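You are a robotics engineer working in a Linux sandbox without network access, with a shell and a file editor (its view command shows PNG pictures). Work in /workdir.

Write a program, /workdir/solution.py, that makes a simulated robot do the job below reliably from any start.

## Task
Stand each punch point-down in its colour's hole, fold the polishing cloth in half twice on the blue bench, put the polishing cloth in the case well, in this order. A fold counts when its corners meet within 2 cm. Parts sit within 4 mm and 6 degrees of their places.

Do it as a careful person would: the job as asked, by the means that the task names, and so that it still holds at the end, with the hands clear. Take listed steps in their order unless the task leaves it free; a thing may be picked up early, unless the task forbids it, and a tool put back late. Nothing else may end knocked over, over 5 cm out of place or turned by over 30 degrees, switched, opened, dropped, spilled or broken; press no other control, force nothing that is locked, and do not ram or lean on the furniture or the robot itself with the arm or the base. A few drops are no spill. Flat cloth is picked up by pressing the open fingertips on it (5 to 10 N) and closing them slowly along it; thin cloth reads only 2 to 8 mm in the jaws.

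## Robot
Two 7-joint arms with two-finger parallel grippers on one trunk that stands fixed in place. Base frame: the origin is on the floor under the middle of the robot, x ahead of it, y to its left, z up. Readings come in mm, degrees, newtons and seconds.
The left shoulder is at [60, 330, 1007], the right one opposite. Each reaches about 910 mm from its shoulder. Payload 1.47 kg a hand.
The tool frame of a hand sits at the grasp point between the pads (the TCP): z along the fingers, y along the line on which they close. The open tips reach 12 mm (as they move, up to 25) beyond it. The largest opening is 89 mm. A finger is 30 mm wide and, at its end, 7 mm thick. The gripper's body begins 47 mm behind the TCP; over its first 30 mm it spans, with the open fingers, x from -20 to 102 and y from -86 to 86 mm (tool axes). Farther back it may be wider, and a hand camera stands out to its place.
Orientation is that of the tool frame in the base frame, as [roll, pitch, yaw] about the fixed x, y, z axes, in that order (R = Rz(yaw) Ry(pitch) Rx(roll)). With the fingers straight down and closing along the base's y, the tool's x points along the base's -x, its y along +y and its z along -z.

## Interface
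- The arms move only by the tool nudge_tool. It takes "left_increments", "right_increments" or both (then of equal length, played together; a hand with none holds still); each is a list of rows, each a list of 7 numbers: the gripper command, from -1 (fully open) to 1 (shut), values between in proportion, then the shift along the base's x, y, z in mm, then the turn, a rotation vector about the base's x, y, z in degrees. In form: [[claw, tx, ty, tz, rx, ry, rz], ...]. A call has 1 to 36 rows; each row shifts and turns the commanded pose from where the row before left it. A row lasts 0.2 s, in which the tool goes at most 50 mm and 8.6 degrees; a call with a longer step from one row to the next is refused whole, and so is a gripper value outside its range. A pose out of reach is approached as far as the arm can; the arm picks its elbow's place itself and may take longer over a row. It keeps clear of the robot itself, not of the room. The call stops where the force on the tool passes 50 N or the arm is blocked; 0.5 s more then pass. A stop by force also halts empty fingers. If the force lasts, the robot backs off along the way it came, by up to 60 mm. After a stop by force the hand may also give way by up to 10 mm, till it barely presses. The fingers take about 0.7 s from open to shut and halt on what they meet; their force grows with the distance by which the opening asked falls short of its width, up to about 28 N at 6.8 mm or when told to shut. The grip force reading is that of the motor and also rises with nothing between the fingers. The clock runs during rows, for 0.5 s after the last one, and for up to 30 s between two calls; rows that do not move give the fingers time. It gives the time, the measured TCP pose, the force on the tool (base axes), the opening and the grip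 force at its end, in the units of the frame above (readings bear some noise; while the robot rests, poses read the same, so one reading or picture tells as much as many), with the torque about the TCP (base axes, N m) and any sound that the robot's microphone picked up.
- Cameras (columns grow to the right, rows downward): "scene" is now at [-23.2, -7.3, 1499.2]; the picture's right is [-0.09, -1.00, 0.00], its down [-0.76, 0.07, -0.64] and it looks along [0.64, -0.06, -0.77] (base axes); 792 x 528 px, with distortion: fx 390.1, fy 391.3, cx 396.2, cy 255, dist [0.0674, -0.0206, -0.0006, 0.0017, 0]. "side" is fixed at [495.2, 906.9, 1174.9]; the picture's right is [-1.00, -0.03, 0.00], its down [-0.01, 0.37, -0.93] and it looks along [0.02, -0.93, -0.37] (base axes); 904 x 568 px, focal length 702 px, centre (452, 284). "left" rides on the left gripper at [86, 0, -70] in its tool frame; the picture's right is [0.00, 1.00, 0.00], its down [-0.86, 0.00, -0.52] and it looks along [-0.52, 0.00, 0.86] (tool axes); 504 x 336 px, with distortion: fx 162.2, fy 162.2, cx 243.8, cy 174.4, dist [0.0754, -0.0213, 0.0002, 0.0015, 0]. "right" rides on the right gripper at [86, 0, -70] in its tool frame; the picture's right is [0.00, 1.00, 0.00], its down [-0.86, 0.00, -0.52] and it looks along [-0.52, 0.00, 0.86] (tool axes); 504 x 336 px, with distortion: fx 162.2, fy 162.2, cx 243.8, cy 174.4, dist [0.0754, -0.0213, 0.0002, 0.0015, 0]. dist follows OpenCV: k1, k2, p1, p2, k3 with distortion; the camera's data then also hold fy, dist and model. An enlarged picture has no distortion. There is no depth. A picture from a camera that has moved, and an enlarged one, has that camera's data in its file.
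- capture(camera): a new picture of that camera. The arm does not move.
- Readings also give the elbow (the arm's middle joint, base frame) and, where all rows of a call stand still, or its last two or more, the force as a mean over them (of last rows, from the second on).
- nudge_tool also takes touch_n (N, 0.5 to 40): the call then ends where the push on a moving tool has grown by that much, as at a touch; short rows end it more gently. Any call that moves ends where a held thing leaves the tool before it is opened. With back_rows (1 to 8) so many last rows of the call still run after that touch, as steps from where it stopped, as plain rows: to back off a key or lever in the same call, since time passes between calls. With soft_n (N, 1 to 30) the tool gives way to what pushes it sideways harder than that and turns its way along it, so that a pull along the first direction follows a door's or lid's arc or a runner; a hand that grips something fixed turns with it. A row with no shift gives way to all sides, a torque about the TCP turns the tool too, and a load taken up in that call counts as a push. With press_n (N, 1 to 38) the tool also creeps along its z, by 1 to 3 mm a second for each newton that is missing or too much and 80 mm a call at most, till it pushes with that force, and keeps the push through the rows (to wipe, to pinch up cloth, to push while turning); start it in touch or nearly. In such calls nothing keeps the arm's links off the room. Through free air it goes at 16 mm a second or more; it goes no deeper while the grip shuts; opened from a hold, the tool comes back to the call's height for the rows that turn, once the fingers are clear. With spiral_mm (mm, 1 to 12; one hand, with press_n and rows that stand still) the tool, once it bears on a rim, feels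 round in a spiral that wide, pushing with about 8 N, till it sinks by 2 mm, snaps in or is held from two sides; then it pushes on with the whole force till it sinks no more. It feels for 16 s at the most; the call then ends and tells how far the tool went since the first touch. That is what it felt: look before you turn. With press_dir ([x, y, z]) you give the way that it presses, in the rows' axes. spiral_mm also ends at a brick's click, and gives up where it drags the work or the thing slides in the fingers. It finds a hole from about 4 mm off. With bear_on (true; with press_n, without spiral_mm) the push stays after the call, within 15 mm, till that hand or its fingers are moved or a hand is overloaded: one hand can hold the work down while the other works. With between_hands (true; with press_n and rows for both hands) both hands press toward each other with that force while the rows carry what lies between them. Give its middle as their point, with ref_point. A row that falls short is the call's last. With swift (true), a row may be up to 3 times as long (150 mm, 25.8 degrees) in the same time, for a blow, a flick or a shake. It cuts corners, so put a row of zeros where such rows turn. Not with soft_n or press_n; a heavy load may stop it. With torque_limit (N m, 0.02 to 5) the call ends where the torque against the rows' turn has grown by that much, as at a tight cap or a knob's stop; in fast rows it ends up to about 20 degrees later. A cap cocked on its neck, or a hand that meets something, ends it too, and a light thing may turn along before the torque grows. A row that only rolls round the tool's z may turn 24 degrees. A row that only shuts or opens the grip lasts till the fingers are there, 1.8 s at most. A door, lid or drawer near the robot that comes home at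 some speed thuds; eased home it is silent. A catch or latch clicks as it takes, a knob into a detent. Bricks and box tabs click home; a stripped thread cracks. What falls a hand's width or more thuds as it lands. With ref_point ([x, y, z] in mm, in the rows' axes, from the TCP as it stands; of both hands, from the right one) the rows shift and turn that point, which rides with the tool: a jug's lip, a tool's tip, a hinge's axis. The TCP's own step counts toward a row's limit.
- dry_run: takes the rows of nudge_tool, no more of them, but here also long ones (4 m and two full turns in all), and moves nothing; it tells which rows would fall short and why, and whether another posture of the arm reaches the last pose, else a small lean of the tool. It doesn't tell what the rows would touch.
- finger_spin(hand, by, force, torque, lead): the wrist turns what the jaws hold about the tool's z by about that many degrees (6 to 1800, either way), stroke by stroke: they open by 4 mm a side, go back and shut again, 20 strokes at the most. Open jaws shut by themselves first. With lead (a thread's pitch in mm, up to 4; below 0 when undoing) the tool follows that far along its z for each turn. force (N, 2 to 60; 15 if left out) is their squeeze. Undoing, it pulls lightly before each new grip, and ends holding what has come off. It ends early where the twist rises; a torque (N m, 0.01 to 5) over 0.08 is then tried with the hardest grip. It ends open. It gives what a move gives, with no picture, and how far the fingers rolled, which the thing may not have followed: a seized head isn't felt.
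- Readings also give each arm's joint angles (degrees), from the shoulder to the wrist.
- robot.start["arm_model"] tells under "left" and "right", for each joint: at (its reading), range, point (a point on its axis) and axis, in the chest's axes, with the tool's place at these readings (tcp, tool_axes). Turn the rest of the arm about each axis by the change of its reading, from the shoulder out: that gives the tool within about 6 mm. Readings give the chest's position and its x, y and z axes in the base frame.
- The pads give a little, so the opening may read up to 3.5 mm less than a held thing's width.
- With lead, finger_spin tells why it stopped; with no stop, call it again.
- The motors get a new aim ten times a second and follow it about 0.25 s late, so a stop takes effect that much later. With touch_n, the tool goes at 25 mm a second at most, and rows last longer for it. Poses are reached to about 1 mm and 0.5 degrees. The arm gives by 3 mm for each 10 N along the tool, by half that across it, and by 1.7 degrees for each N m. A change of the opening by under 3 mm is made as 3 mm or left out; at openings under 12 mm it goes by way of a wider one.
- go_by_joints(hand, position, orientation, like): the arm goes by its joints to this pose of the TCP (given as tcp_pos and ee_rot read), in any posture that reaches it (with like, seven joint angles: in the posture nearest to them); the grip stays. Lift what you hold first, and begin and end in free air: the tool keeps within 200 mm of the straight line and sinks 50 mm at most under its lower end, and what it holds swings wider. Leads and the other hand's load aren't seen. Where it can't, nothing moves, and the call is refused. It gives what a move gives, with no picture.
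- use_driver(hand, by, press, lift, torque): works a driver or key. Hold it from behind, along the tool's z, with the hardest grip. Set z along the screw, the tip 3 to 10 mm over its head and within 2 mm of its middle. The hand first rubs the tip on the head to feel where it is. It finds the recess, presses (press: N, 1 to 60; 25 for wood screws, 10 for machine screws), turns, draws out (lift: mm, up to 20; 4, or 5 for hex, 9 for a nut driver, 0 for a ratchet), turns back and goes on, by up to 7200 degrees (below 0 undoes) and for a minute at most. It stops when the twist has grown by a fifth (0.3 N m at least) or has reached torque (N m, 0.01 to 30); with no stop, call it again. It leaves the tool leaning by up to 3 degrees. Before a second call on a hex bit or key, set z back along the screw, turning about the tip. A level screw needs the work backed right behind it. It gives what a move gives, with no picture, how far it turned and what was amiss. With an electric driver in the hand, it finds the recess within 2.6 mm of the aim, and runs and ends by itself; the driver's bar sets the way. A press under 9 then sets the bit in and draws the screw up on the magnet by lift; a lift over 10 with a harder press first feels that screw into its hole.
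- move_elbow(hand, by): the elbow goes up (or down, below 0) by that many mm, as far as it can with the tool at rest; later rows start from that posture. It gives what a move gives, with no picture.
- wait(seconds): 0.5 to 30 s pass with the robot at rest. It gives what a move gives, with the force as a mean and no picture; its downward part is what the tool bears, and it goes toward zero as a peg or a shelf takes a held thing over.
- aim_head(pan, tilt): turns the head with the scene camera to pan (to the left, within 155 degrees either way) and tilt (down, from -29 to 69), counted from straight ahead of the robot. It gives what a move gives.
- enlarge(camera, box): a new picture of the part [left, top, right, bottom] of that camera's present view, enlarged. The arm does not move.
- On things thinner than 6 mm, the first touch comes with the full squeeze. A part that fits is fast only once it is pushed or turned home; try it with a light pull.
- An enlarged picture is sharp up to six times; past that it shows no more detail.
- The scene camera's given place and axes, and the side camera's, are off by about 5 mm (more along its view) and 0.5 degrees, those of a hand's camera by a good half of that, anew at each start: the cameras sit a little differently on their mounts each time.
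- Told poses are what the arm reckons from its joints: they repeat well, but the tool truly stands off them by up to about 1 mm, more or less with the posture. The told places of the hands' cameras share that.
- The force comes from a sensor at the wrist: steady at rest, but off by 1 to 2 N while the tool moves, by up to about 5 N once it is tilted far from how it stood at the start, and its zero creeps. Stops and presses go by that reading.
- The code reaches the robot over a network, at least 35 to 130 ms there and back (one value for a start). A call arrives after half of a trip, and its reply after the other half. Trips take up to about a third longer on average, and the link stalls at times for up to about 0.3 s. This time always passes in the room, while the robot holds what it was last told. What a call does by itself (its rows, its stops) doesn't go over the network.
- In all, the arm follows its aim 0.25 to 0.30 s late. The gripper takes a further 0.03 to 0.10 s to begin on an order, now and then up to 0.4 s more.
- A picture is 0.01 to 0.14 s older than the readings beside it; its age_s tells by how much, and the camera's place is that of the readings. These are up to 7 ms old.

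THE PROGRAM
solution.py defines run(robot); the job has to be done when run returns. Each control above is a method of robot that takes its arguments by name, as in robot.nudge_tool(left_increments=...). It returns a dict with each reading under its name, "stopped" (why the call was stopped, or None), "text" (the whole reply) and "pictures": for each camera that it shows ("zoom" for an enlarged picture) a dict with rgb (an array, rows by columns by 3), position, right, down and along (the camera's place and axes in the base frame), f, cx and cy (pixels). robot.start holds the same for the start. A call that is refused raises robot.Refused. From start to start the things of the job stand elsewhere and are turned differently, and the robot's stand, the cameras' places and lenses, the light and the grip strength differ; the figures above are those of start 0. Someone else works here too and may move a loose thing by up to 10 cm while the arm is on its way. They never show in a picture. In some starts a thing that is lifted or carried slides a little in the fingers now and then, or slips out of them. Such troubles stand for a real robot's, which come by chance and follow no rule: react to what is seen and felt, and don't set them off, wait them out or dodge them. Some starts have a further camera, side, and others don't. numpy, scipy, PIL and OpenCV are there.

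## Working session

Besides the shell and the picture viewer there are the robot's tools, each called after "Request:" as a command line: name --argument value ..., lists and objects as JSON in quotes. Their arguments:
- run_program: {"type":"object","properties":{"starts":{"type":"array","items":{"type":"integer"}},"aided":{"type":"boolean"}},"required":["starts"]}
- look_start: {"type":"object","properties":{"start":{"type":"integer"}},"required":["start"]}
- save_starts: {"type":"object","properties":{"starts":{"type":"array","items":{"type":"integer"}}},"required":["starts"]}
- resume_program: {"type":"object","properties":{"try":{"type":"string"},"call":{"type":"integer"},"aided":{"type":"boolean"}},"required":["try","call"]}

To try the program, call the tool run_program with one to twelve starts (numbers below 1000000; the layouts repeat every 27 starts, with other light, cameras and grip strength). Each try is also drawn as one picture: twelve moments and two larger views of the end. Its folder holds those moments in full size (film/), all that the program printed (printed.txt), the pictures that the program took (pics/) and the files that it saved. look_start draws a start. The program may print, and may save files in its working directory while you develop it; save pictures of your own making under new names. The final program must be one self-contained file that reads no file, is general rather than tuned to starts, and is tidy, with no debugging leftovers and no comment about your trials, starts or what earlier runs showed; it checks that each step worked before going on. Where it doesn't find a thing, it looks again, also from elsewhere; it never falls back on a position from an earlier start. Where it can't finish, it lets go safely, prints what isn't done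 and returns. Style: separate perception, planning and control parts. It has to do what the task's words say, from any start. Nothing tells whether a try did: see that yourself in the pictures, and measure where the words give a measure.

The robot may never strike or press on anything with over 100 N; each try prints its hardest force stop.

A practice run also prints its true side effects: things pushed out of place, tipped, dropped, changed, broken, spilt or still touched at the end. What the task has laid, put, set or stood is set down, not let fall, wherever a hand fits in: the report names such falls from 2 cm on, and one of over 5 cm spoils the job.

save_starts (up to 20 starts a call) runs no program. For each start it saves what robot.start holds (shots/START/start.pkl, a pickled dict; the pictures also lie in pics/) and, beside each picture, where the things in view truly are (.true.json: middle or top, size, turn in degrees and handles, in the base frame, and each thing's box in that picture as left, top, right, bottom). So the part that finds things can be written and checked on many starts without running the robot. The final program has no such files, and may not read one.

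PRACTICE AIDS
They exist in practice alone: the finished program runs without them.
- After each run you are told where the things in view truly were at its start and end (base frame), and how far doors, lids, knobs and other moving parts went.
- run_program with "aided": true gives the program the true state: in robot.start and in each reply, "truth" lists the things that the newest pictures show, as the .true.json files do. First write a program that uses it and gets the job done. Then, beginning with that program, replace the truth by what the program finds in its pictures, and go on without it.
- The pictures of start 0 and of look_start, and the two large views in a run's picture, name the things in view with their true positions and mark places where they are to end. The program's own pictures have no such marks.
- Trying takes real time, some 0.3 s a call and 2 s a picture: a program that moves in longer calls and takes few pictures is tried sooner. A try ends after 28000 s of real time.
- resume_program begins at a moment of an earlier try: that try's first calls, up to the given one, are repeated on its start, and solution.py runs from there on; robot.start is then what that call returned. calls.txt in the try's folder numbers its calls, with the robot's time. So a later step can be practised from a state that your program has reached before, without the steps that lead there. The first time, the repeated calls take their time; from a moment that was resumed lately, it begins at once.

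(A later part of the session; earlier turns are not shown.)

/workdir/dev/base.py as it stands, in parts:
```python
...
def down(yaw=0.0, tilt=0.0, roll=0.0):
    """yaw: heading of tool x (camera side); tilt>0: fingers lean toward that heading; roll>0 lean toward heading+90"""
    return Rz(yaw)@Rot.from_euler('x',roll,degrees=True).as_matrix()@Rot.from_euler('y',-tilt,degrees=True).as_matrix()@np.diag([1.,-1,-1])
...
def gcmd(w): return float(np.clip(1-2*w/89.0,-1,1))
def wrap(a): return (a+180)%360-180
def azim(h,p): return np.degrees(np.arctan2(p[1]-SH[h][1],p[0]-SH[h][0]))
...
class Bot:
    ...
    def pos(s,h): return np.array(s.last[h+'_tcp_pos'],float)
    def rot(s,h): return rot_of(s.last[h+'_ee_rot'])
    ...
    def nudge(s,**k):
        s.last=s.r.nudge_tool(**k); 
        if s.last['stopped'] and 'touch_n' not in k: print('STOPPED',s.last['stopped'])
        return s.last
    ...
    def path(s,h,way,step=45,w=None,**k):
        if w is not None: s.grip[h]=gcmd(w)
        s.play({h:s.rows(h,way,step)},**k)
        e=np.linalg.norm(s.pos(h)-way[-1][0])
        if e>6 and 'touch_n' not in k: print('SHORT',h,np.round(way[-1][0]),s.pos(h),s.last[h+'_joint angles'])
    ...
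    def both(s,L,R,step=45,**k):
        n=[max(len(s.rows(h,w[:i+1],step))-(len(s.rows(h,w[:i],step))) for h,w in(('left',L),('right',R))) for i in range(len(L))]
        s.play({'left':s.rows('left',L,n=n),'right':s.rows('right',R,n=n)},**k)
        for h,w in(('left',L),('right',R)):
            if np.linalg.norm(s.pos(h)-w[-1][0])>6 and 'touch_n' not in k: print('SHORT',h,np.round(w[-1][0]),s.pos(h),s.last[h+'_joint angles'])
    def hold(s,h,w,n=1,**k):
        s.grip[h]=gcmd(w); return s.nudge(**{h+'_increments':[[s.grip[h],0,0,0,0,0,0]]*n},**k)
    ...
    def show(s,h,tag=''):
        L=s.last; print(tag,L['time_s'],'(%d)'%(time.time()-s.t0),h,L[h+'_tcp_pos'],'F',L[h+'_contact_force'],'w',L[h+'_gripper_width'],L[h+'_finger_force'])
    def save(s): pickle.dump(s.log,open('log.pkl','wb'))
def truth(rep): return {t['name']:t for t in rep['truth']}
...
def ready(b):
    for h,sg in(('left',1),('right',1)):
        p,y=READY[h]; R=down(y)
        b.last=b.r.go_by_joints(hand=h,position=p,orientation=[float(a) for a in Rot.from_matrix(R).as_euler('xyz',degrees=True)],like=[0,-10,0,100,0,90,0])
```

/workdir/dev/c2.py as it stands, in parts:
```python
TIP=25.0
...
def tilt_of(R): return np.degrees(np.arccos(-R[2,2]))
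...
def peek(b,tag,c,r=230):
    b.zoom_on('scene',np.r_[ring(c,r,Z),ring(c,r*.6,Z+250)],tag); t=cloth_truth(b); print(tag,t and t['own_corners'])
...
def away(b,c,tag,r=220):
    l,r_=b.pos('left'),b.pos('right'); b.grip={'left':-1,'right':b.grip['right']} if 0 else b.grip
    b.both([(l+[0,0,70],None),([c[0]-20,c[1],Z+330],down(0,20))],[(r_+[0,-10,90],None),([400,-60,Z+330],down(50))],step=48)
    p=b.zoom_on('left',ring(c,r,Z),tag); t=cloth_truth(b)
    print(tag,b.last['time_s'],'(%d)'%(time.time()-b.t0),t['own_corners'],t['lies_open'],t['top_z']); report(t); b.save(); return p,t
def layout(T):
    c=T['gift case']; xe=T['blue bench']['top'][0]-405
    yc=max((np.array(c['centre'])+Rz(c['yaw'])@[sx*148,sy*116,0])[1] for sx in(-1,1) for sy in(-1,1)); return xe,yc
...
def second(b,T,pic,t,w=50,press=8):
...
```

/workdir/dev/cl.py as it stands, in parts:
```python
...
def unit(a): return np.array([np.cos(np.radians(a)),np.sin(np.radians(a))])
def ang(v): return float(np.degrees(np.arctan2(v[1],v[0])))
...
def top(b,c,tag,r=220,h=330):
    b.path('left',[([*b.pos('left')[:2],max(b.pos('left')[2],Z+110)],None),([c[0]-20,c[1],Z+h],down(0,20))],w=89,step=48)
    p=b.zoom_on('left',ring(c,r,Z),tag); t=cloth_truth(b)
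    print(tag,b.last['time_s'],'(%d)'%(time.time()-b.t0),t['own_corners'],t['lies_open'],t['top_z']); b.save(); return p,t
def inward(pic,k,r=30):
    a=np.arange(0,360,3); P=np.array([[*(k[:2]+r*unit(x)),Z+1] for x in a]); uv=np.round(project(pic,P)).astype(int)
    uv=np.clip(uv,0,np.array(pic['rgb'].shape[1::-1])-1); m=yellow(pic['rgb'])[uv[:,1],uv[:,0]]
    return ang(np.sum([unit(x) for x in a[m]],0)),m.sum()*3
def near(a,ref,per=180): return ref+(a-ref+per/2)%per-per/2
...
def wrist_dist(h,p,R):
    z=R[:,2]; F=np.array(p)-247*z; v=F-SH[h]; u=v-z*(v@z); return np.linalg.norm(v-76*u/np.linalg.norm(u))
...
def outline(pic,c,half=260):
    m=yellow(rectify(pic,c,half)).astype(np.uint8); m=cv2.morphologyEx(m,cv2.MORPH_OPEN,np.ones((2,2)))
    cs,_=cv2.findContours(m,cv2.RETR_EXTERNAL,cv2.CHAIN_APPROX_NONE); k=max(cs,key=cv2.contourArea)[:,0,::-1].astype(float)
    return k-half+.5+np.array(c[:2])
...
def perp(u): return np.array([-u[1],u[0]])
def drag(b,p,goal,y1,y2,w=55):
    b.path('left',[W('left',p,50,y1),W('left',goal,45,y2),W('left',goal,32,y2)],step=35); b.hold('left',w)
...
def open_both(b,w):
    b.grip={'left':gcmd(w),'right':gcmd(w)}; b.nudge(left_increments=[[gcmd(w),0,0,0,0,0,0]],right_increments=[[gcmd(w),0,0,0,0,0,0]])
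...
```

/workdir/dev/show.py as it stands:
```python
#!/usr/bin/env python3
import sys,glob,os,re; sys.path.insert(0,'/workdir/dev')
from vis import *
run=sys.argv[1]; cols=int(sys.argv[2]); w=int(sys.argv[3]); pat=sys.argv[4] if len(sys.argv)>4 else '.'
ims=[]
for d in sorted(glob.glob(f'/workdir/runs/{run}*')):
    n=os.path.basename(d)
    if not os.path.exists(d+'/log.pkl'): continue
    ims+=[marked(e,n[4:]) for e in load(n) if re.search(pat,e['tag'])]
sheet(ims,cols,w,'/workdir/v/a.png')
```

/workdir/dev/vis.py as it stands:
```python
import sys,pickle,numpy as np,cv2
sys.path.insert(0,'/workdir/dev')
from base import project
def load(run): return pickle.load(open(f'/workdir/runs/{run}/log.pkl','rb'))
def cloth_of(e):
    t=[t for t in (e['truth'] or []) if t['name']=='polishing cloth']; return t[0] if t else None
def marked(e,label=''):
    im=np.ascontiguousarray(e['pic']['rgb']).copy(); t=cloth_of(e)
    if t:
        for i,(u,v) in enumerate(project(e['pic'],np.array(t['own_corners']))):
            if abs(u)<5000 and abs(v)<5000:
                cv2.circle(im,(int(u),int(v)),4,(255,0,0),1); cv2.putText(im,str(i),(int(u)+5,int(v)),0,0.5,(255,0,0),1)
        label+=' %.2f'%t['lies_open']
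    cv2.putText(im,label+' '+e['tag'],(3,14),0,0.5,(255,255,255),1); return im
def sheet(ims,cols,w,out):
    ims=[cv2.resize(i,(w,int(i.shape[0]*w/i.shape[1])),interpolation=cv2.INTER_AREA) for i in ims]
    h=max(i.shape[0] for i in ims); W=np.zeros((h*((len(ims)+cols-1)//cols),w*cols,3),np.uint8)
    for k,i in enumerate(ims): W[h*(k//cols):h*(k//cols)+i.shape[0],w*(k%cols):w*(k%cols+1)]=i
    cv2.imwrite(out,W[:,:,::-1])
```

Request:
run_program --starts '[16,7,25]' --aided true

```text
start 16: the program ran to its end; ended at 71 s after 28 calls; force stops 0; side effects: none; picture: runs/011_start16/film.png
truly, at the start (base frame, mm): gift case middle [697.0, -49.0, 771.0], turned -169.0 degrees; white grip punch middle [671.0, -369.0, 802.0], turned -89.0 degrees; yellow grip punch middle [547.0, -372.0, 804.0], turned -89.0 degrees; orange grip punch middle [733.0, -367.0, 806.0], turned -89.0 degrees; red grip punch middle [609.0, -370.0, 808.0], turned -89.0 degrees; pink grip punch middle [764.0, -366.0, 810.0], turned -89.0 degrees; purple grip punch middle [517.0, -372.0, 812.0], turned -89.0 degrees; blue grip punch middle [641.0, -369.0, 814.0], turned -89.0 degrees; green grip punch middle [702.0, -368.0, 816.0], turned -89.0 degrees; black grip punch middle [579.0, -371.0, 818.0], turned -89.0 degrees; polishing cloth middle [531.0, 209.0, 756.0], its own corners [[541.0, 264.0, 741.0], [602.0, 203.0, 773.0], [623.0, 123.0, 741.0], [427.0, 215.0, 741.0]], 37% lying open; blue bench top [805.0, 50.0, 740.0], turned -90.0 degrees; case well top [693.0, -31.0, 746.0], turned -169.0 degrees
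truly, at the end (base frame, mm): gift case middle [697.0, -49.0, 771.0], turned -169.0 degrees; white grip punch middle [671.0, -369.0, 802.0], turned -89.0 degrees; yellow grip punch middle [547.0, -372.0, 804.0], turned -89.0 degrees; orange grip punch middle [733.0, -367.0, 806.0], turned -89.0 degrees; red grip punch middle [609.0, -370.0, 808.0], turned -89.0 degrees; pink grip punch middle [764.0, -366.0, 810.0], turned -89.0 degrees; purple grip punch middle [517.0, -372.0, 812.0], turned -89.0 degrees; blue grip punch middle [641.0, -369.0, 814.0], turned -89.0 degrees; green grip punch middle [702.0, -368.0, 816.0], turned -89.0 degrees; black grip punch middle [579.0, -371.0, 818.0], turned -89.0 degrees; polishing cloth middle [522.0, 371.0, 751.0], its own corners [[489.0, 448.0, 741.0], [708.0, 395.0, 741.0], [477.0, 344.0, 743.0], [360.0, 382.0, 701.0]], 50% lying open; blue bench top [805.0, 50.0, 740.0], turned -90.0 degrees; case well top [693.0, -31.0, 746.0], turned -169.0 degrees
start 9.1 (34) [[541.0, 264.0, 741.0], [602.0, 203.0, 773.0], [623.0, 123.0, 741.0], [427.0, 215.0, 741.0]] 0.37 783.0
pinched 16.7 (102) left [577.8, 266.7, 770.6] F [0.0, -1.5, 8.8] w 6.6 17.2
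SHORT left [ 647.  545. 1070.] [ 645.1  540.9 1062.5] [-35.2, 14.0, 15.1, 90.7, 3.7, 57.0, -22.9]
drag1 25.0 (179) [[696.0, 640.0, 748.0], [741.0, 557.0, 781.0], [743.0, 447.0, 741.0], [554.0, 584.0, 741.0]] 0.4 787.0
corner [743. 447. 741.] inward 152 78
pinched 31.7 (228) left [708.9, 467.7, 767.2] F [0.1, 0.2, 6.9] w 2.7 28.5
drag2 39.9 (284) [[694.0, 577.0, 741.0], [723.0, 373.0, 742.0], [484.0, 247.0, 761.0], [431.0, 525.0, 741.0]] 0.74 778.0
hem 27.79804811385607 270.8468201770144 81.0 160.5
pinched tilt 0 55.1 (396) left [688.4, 397.1, 767.0] F [1.0, -1.4, 7.1] w 3.1 4.1
pinched tilt 15 55.1 (396) right [476.6, 290.8, 768.1] F [0.0, -1.4, 7.3] w 2.3 9.7
SHORT left [ 690.  400. 1050.] [ 687.2  401.6 1044.2] [-24.2, 33.4, 29.8, 62.7, -17.7, 84.6, 29.6]
SHORT right [ 474.  283. 1048.] [ 472.5  281.9 1041.7] [41.9, 38.2, 23.7, 62.4, -18.1, 57.8, 36.9]
 58.1 (431) left [687.2, 401.6, 1044.2] F [-0.1, -0.1, -0.2] w 2.7 4.6
 58.1 (431) right [472.5, 281.9, 1041.7] F [-0.2, -0.2, 0.3] w 1.2 7.8
hang0 [[751.0, 386.0, 790.0], [714.0, 407.0, 1002.0], [466.0, 265.0, 1015.0], [492.0, 283.0, 760.0]]
STOPPED stopped in row 10 (right hand): the held thing left the tool; the commanded pose is now the measured one
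SHORT left [ 405.  386. 1020.] [ 405.1  386.1 1041.4] [-38.3, -27.8, 23.3, 128.6, 11.0, 77.6, 70.0]
SHORT right [ 405.  148. 1020.] [ 405.3  148.  1040.7] [27.9, 27.0, 36.8, 74.0, -15.8, 83.9, -26.3]
 60.7 (464) left [405.1, 386.1, 1041.4] F [-0.5, -0.1, 0.1] w 2.7 4.7
 60.7 (464) right [405.3, 148.0, 1040.7] F [0.0, 0.0, 0.2] w 0.0 0.0
hang1 [[395.0, 462.0, 793.0], [414.0, 411.0, 1000.0], [415.0, 332.0, 780.0], [395.0, 377.0, 742.0]]
 65.0 (521) left [674.7, 387.0, 785.2] F [0.0, -0.2, 0.4] w 2.7 4.4
 65.0 (521) right [674.2, 132.2, 780.1] F [-0.5, 0.4, 0.0] w 0.0 0.2
laid [[489.0, 448.0, 741.0], [682.0, 412.0, 743.0], [478.0, 344.0, 744.0], [358.0, 382.0, 702.0]]
flat 70.5 (564) [[489.0, 448.0, 741.0], [708.0, 395.0, 741.0], [477.0, 344.0, 743.0], [360.0, 382.0, 701.0]] 0.5 777.0
  d01 225 d12 237 d23 130 d30 150 d02 105 d13 351

start 7: the program ran to its end; ended at 72 s after 28 calls; force stops 0; side effects: none; picture: runs/011_start7/film.png
truly, at the start (base frame, mm): gift case middle [696.0, 9.0, 771.0], turned 66.0 degrees; white grip punch middle [578.0, -247.0, 802.0], turned -80.0 degrees; yellow grip punch middle [456.0, -267.0, 804.0], turned -80.0 degrees; orange grip punch middle [639.0, -236.0, 806.0], turned -80.0 degrees; red grip punch middle [517.0, -257.0, 808.0], turned -80.0 degrees; pink grip punch middle [670.0, -231.0, 810.0], turned -80.0 degrees; purple grip punch middle [425.0, -273.0, 812.0], turned -80.0 degrees; blue grip punch middle [548.0, -252.0, 814.0], turned -80.0 degrees; green grip punch middle [609.0, -241.0, 816.0], turned -80.0 degrees; black grip punch middle [487.0, -262.0, 818.0], turned -80.0 degrees; polishing cloth middle [580.0, 359.0, 758.0], its own corners [[605.0, 430.0, 741.0], [689.0, 337.0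, 754.0], [635.0, 257.0, 741.0], [503.0, 365.0, 743.0]], 37% lying open; blue bench top [755.0, 150.0, 740.0], turned -90.0 degrees; case well top [713.0, 1.0, 746.0], turned 66.0 degrees; tempering block middle [548.0, -252.0, 771.0], turned 10.0 degrees
truly, at the end (base frame, mm): gift case middle [699.0, 6.0, 771.0], turned 64.0 degrees; white grip punch middle [578.0, -247.0, 802.0], turned -80.0 degrees; yellow grip punch middle [456.0, -267.0, 804.0], turned -80.0 degrees; orange grip punch middle [639.0, -236.0, 806.0], turned -80.0 degrees; red grip punch middle [517.0, -257.0, 808.0], turned -80.0 degrees; pink grip punch middle [670.0, -231.0, 810.0], turned -80.0 degrees; purple grip punch middle [425.0, -273.0, 812.0], turned -80.0 degrees; blue grip punch middle [548.0, -252.0, 814.0], turned -80.0 degrees; green grip punch middle [609.0, -241.0, 816.0], turned -80.0 degrees; black grip punch middle [487.0, -262.0, 818.0], turned -80.0 degrees; polishing cloth middle [541.0, 363.0, 747.0], its own corners [[386.0, 493.0, 741.0], [633.0, 508.0, 741.0], [680.0, 254.0, 741.0], [451.0, 226.0, 741.0]], 81% lying open; blue bench top [755.0, 150.0, 740.0], turned -90.0 degrees; case well top [716.0, -2.0, 746.0], turned 64.0 degrees; tempering block middle [548.0, -252.0, 771.0], turned 10.0 degrees
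start 8.3 (40) [[605.0, 430.0, 741.0], [689.0, 337.0, 754.0], [635.0, 257.0, 741.0], [503.0, 365.0, 743.0]] 0.37 796.0
pinched 19.8 (132) left [630.2, 422.8, 767.6] F [0.3, -0.6, 7.5] w 6.8 6.1
drag1 25.8 (188) [[657.0, 622.0, 741.0], [749.0, 533.0, 759.0], [675.0, 382.0, 741.0], [519.0, 480.0, 741.0]] 0.48 781.0
corner [675. 382. 741.] inward 136 96
pinched 37.1 (301) left [647.1, 411.8, 766.6] F [-0.3, -0.7, 7.1] w 5.7 2.9
drag2 45.1 (368) [[588.0, 537.0, 741.0], [681.0, 314.0, 741.0], [410.0, 258.0, 764.0], [409.0, 431.0, 741.0]] 0.73 774.0
hem 11.67538606906322 277.67967156419644 63.0 142.5
pinched tilt 0 55.4 (435) left [654.5, 348.4, 766.1] F [-0.1, -1.2, 6.6] w 2.3 27.8
pinched tilt 11 55.4 (435) right [418.5, 302.2, 768.0] F [-0.4, -1.6, 7.9] w 2.3 27.4
SHORT left [ 653.  350. 1050.] [ 650.3  350.5 1043.5] [-18.1, 25.0, 22.2, 73.0, -9.1, 83.7, 14.7]
SHORT right [ 415.  294. 1048.] [ 413.7  293.7 1039.9] [42.5, 36.9, 29.2, 64.5, -20.5, 62.0, 58.6]
 58.4 (469) left [650.3, 350.5, 1043.5] F [0.2, 0.0, -0.2] w 2.3 27.7
 58.4 (469) right [413.7, 293.7, 1039.9] F [0.4, -0.1, -0.1] w 2.3 28.2
hang0 [[664.0, 351.0, 778.0], [674.0, 349.0, 1001.0], [415.0, 301.0, 964.0], [388.0, 319.0, 823.0]]
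 62.2 (516) left [356.2, 484.2, 1021.8] F [0.9, -0.2, 0.1] w 2.3 28.0
 62.2 (516) right [355.2, 245.4, 1022.5] F [0.0, 0.0, -0.2] w 2.1 27.9
hang1 [[358.0, 498.0, 756.0], [361.0, 508.0, 979.0], [373.0, 238.0, 947.0], [368.0, 216.0, 800.0]]
SHORT right [625. 228. 777.] [626.2 227.9 785.8] [9.8, 81.5, 57.8, 59.2, -23.5, 31.3, -57.3]
 65.7 (558) left [624.6, 484.1, 784.6] F [0.1, 0.1, -0.1] w 2.3 27.4
 65.7 (558) right [626.2, 227.9, 785.8] F [-1.3, 1.7, 10.2] w 2.1 27.8
laid [[386.0, 493.0, 741.0], [631.0, 508.0, 743.0], [652.0, 242.0, 741.0], [451.0, 226.0, 741.0]]
SHORT right [ 400.  -60. 1070.] [ 397.   -61.9 1058.4] [-30.3, -21.6, 57.9, 112.1, 19.0, 79.8, -27.6]
flat 71.9 (606) [[386.0, 493.0, 741.0], [633.0, 508.0, 741.0], [680.0, 254.0, 741.0], [451.0, 226.0, 741.0]] 0.81 778.0
  d01 247 d12 258 d23 231 d30 275 d02 379 d13 336

start 25: the program ran to its end; ended at 58 s after 19 calls; force stops 0; side effects: ps cloth is still touched; picture: runs/011_start25/film.png
truly, at the start (base frame, mm): gift case middle [706.0, -107.0, 771.0], turned 171.0 degrees; white grip punch middle [628.0, -401.0, 802.0], turned -88.0 degrees; yellow grip punch middle [504.0, -405.0, 804.0], turned -88.0 degrees; orange grip punch middle [690.0, -399.0, 806.0], turned -88.0 degrees; red grip punch middle [566.0, -403.0, 808.0], turned -88.0 degrees; pink grip punch middle [721.0, -397.0, 810.0], turned -88.0 degrees; purple grip punch middle [474.0, -406.0, 812.0], turned -88.0 degrees; blue grip punch middle [597.0, -402.0, 814.0], turned -88.0 degrees; green grip punch middle [659.0, -400.0, 816.0], turned -88.0 degrees; black grip punch middle [535.0, -404.0, 818.0], turned -88.0 degrees; polishing cloth middle [511.0, 237.0, 756.0], its own corners [[524.0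, 301.0, 741.0], [593.0, 264.0, 741.0], [593.0, 129.0, 741.0], [354.0, 241.0, 741.0]], 43% lying open; blue bench top [755.0, 0.0, 740.0], turned -90.0 degrees; case well top [709.0, -88.0, 746.0], turned 171.0 degrees
truly, at the end (base frame, mm): gift case middle [706.0, -107.0, 771.0], turned 171.0 degrees; white grip punch middle [628.0, -401.0, 802.0], turned -88.0 degrees; yellow grip punch middle [504.0, -405.0, 804.0], turned -88.0 degrees; orange grip punch middle [690.0, -399.0, 806.0], turned -88.0 degrees; red grip punch middle [566.0, -403.0, 808.0], turned -88.0 degrees; pink grip punch middle [721.0, -397.0, 810.0], turned -88.0 degrees; purple grip punch middle [474.0, -406.0, 812.0], turned -88.0 degrees; blue grip punch middle [597.0, -402.0, 814.0], turned -88.0 degrees; green grip punch middle [659.0, -400.0, 816.0], turned -88.0 degrees; black grip punch middle [535.0, -404.0, 818.0], turned -88.0 degrees; polishing cloth middle [536.0, 423.0, 748.0], its own corners [[657.0, 562.0, 741.0], [617.0, 454.0, 762.0], [420.0, 298.0, 740.0], [392.0, 475.0, 741.0]], 53% lying open; blue bench top [755.0, 0.0, 740.0], turned -90.0 degrees; case well top [709.0, -88.0, 746.0], turned 171.0 degrees
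start 8.8 (33) [[524.0, 301.0, 741.0], [593.0, 264.0, 741.0], [593.0, 129.0, 741.0], [354.0, 241.0, 741.0]] 0.43 795.0
pinched 20.8 (165) left [561.9, 305.8, 767.6] F [-0.6, -0.2, 6.8] w 6.3 3.4
drag1 28.1 (231) [[646.0, 598.0, 741.0], [656.0, 576.0, 741.0], [657.0, 359.0, 741.0], [451.0, 559.0, 741.0]] 0.53 786.0
corner [657. 359. 741.] inward 111 93
pinched 34.7 (272) left [643.4, 398.6, 766.5] F [-1.0, -0.5, 7.1] w 2.4 27.8
drag2 42.4 (334) [[642.0, 558.0, 741.0], [628.0, 432.0, 768.0], [409.0, 261.0, 741.0], [392.0, 476.0, 741.0]] 0.54 773.0
hem 37.98349825527709 279.161243728423 36.0 148.5
pinched tilt 0 57.8 (497) left [598.6, 465.3, 766.6] F [0.1, 0.4, 7.3] w 6.9 7.8
pinched tilt 33 57.8 (497) right [427.5, 300.6, 770.1] F [-0.9, -0.6, 7.8] w 0.0 18.4
```

```bash
cd /workdir; python3 dev/show.py 011 7 285
```

```text
(no output)
```

View /workdir/v/a.png

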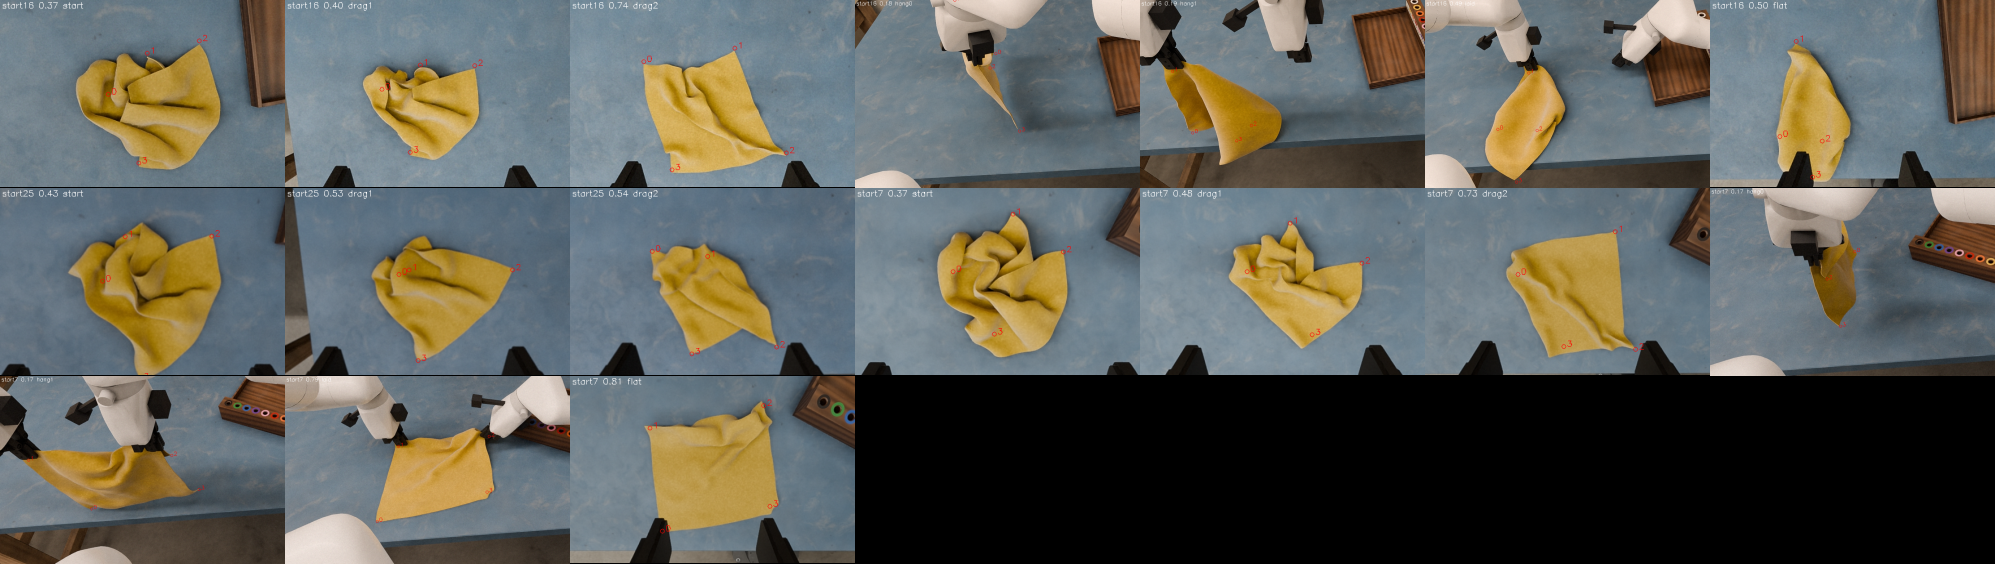

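```bash
cd /workdir; python3 dev/show.py 011_start7 3 660 'drag2|hang|laid|flat'
```

```text
(no output)
```

View /workdir/v/a.png

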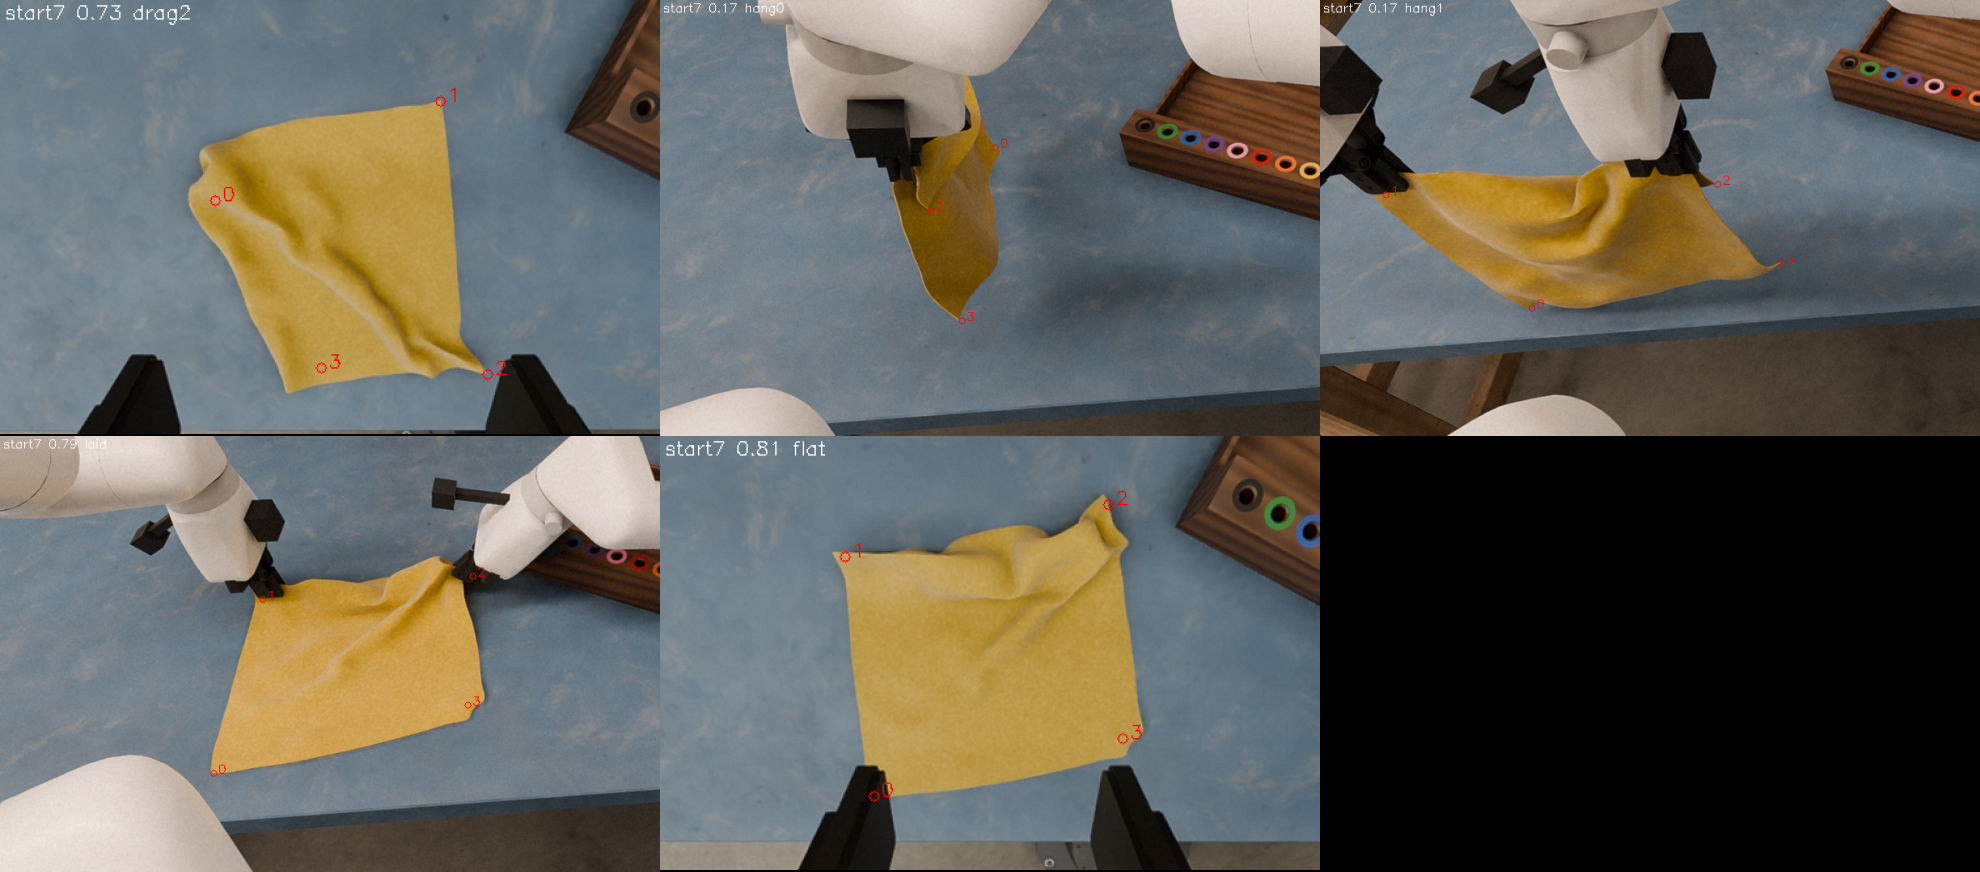

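```bash
cd /workdir; cat > dev/c3.py <<'E'
def pose(h,xy,z,yaw,free=False,lim=None):
    lim=lim or (612 if z<120 else 595)
    t3=np.array([xy[0],xy[1],Z+z]); a=azim(h,xy)
    ax=np.array([np.sin(np.radians(a)),-np.cos(np.radians(a)),0]); sg=1 if abs(wrap(yaw-a))<90 else -1
    for t in range(0,60):
        R=Rot.from_rotvec(ax*t,degrees=True).as_matrix()@down(yaw) if free else down(yaw,sg*t)
        p=t3-TIP*R[:,2]
        if wrist_dist(h,p,R)<lim: break
    return p,R
def pinch2(b,P,yaws,w=50,press=6,n=7):
    way={h:[] for h in P}
    for h in P:
        t=tilt_of(pose(h,P[h],0,yaws[h])[1]); z0=-1+10*np.sin(np.radians(t))
        way[h]=[pose(h,P[h],z,yaws[h]) for z in(60,z0+6,z0)]; b.grip[h]=gcmd(w)
    if len(P)==2: b.both(way['left'],way['right'],step=48)
    else: b.path(h,way[h],step=48)
    b.nudge(**{h+'_increments':[[gcmd(w),0,0,0,0,0,0]]*3 for h in P},press_n=press)
    for h in P: b.show(h,'pressed')
    ws=np.linspace(w,11,10); ext=lambda w: np.sqrt(55**2-(w/2-9)**2)
    rows=[[gcmd(c),0,0,max(ext(c)-ext(a),0.06),0,0,0] for a,c in zip(ws,ws[1:])]
    b.nudge(**{h+'_increments':rows for h in P},press_n=press)
    for h in P: b.show(h,'gathered'); b.grip[h]=1
    b.nudge(**{h+'_increments':[[1,0,0,0,0,0,0]] for h in P})
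    for h in P: b.show(h,'pinched tilt %d'%tilt_of(b.rot(h)))
    for h in P:
        if b.last[h+'_finger_force']<15:
            b.nudge(**{h+'_increments':[[1,0,0,2,0,0,0],[gcmd(b.last[h+'_gripper_width']+5),0,0,0,0,0,0],[1,0,0,0,0,0,0]]}); b.show(h,'regrip')
    return all(b.last[h+'_gripper_width']>1 for h in P)
def press_drag(b,p,goals,yaw,dyaw=0,press=5,h='left'):
    b.path(h,[pose(h,p,z,yaw) for z in(60,7,1)],w=0,step=48)
    b.hold(h,0,3,press_n=press); b.show(h,'on'); z=b.pos(h)[2]-Z-TIP
    rows=b.rows(h,[pose(h,g,z,yaw+dyaw*(i+1)/len(goals)) for i,g in enumerate(goals)],step=30)
    b.nudge(**{h+'_increments':rows},press_n=press); b.show(h,'dragged')
def pair(b,pts,step=40):
    Ls=[pose('left',np.array(p)+unit(f)*s,z,f) for p,f,s,z in pts]; Rs=[pose('right',p,z,f,free=fr) for (p,f,s,z),fr in zip(pts,[pair.free or q[3]>120 for q in pts])]
    b.both(Ls,Rs,step=step); b.show('left'); b.show('right')
pair.free=False
def expose(b,T):
    c=T['polishing cloth']; xe,yc=layout(T)
    pic,t=top(b,c['centre'],'start',150)
    O=outline(pic,c['centre']); mid=O.mean(0); d=unit(55)
    q=O[np.argmax((O-mid)@d-0.6*np.abs((O-mid)@[-d[1],d[0]]))]; p=q-d*25
    pinch2(b,{'left':p},{'left':55},60); g=np.array([xe+320,yc+460.])
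    drag(b,p,g,55,55,60)
    pic,t=top(b,(mid+g-p),'drag1',200); K=np.array(t['own_corners'])
    a,arc=inward(pic,K[2]); p=K[2,:2]+unit(a)*28; yaw=near(a,azim('left',p))
    press_drag(b,p,[[xe+60,yc+90]],yaw,wrap(45-a)*.6)
    return top(b,[xe+190,yc+240],'drag2',220)
def spread(b,T,pic,t,iR=2,iL=1):
    xe,yc=layout(T); K=np.array(t['own_corners']); A,B=K[iR],K[iL]
    aA,_=inward(pic,A); aB,_=inward(pic,B); phi0=ang((B-A)[:2]); print('hem',phi0,np.linalg.norm(B-A),aA,aB)
    pr=A[:2]+unit(aA-45)*23+unit(aA+45)*39; yr=aA-45; pl=B[:2]+unit(aB+45)*23+unit(aB-45)*39; yl=wrap(aB+45-180)
    b.both([pose('left',pl,150,yl)],[pose('right',[400,0],250,yr)],step=48)
    if not pinch2(b,{'left':pl,'right':pr},{'left':yl,'right':yr}): b.save(); return None
    span=236; s0=min(span,np.linalg.norm(pl-pr)); f0=ang(pl-pr); yR=yc+75; pair.free=False
    pair(b,[(pr,f0,s0,130),(pr,f0,span,270),([xe-35,yR],90,span,270)])
    for i in range(5):
        b.nudge(left_increments=[[1,0,5,0,0,0,0]]); F=np.array(b.last['right_contact_force'])-b.last['left_contact_force']; span+=5; print('stretch',span,np.linalg.norm(b.pos('left')-b.pos('right')),F)
        if F[1]>2.5: break
    span-=3
    peek(b,'hang1',[xe+100,yR+120]); pair.free=True
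    X=max(x for x in range(100,280,10) if tilt_of(pose('right',[xe+x,yR],20,90,True)[1])<=23); print('X',X)
    pair(b,[([xe-35,yR],90,span,90),([xe+10,yR],90,span,35)],45); peek(b,'comb',[xe+100,yR+120])
    pair(b,[([xe+X-30,yR],90,span,28),([xe+X,yR],90,span,16)],30); peek(b,'laid',[xe+150,yR+120]); pair.free=False
    open_both(b,60)
    return away(b,[xe+X-130,yR+120],'flat')
def tent(b,T,pic,t,iR=2,iL=1,w=44):
    xe,yc=layout(T); K3=np.array(t['own_corners']); K=K3[:,:2]; jR,jL=(iR+1)%4,(iL-1)%4
    f=ang(K[iL]-K[iR]); u=unit(f); v=-perp(u); Lh=np.linalg.norm(K[iL]-K[iR])
    mid=lambda i,j:(K[i]+K[j])/2 if K3[j,2]>738 else K[i]+unit(ang(K[j]-K[i]))*Lh/2
    mr,ml=mid(iR,jR),mid(iL,jL); f=ang(ml-mr); u=unit(f); v=-perp(u)
    pr,pl=mr+u*23,ml-u*23; span=np.linalg.norm(pl-pr)
    b.both([pose('left',pl,150,f)],[pose('right',pr-u*40,200,f)],step=48)
    if not pinch2(b,{'left':pl,'right':pr},{'left':f,'right':f},w): b.save(); return None
    peek(b,'tpinch',(pr+pl)/2); pair.free=True
    pair(b,[(pr+v*20,f,span,60),(pr+v*30,f,span,155)],30); peek(b,'tent',(pr+pl)/2)
    q=pr+v*(xe+35-pr[0])/v[0]
    pair(b,[(q,f,span,150),(q+v*5,f,span,130),(q+v*85,f,span,55),(q+v*140,f,span,14),(q+v*155,f,span,10)],25); peek(b,'tlaid',(pr+pl)/2); pair.free=False
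    open_both(b,50)
    return away(b,q+u*span/2+v*100,'fold1',190)
E
cat > dev/e9.py <<'E'
def run(robot):
    b=Bot(robot); T=truth(robot.start); ready(b)
    pic,t=expose(b,T)
    r=spread(b,T,pic,t)
    if not r or r[1]['lies_open']<0.7: return
    r=tent(b,T,*r)
    if not r: return
    r=second(b,T,*r)
E
cat dev/base.py dev/cl.py dev/c2.py dev/c3.py dev/e9.py > solution.py; python3 -c "import ast;ast.parse(open('solution.py').read())"
```

```text
(no output)
```

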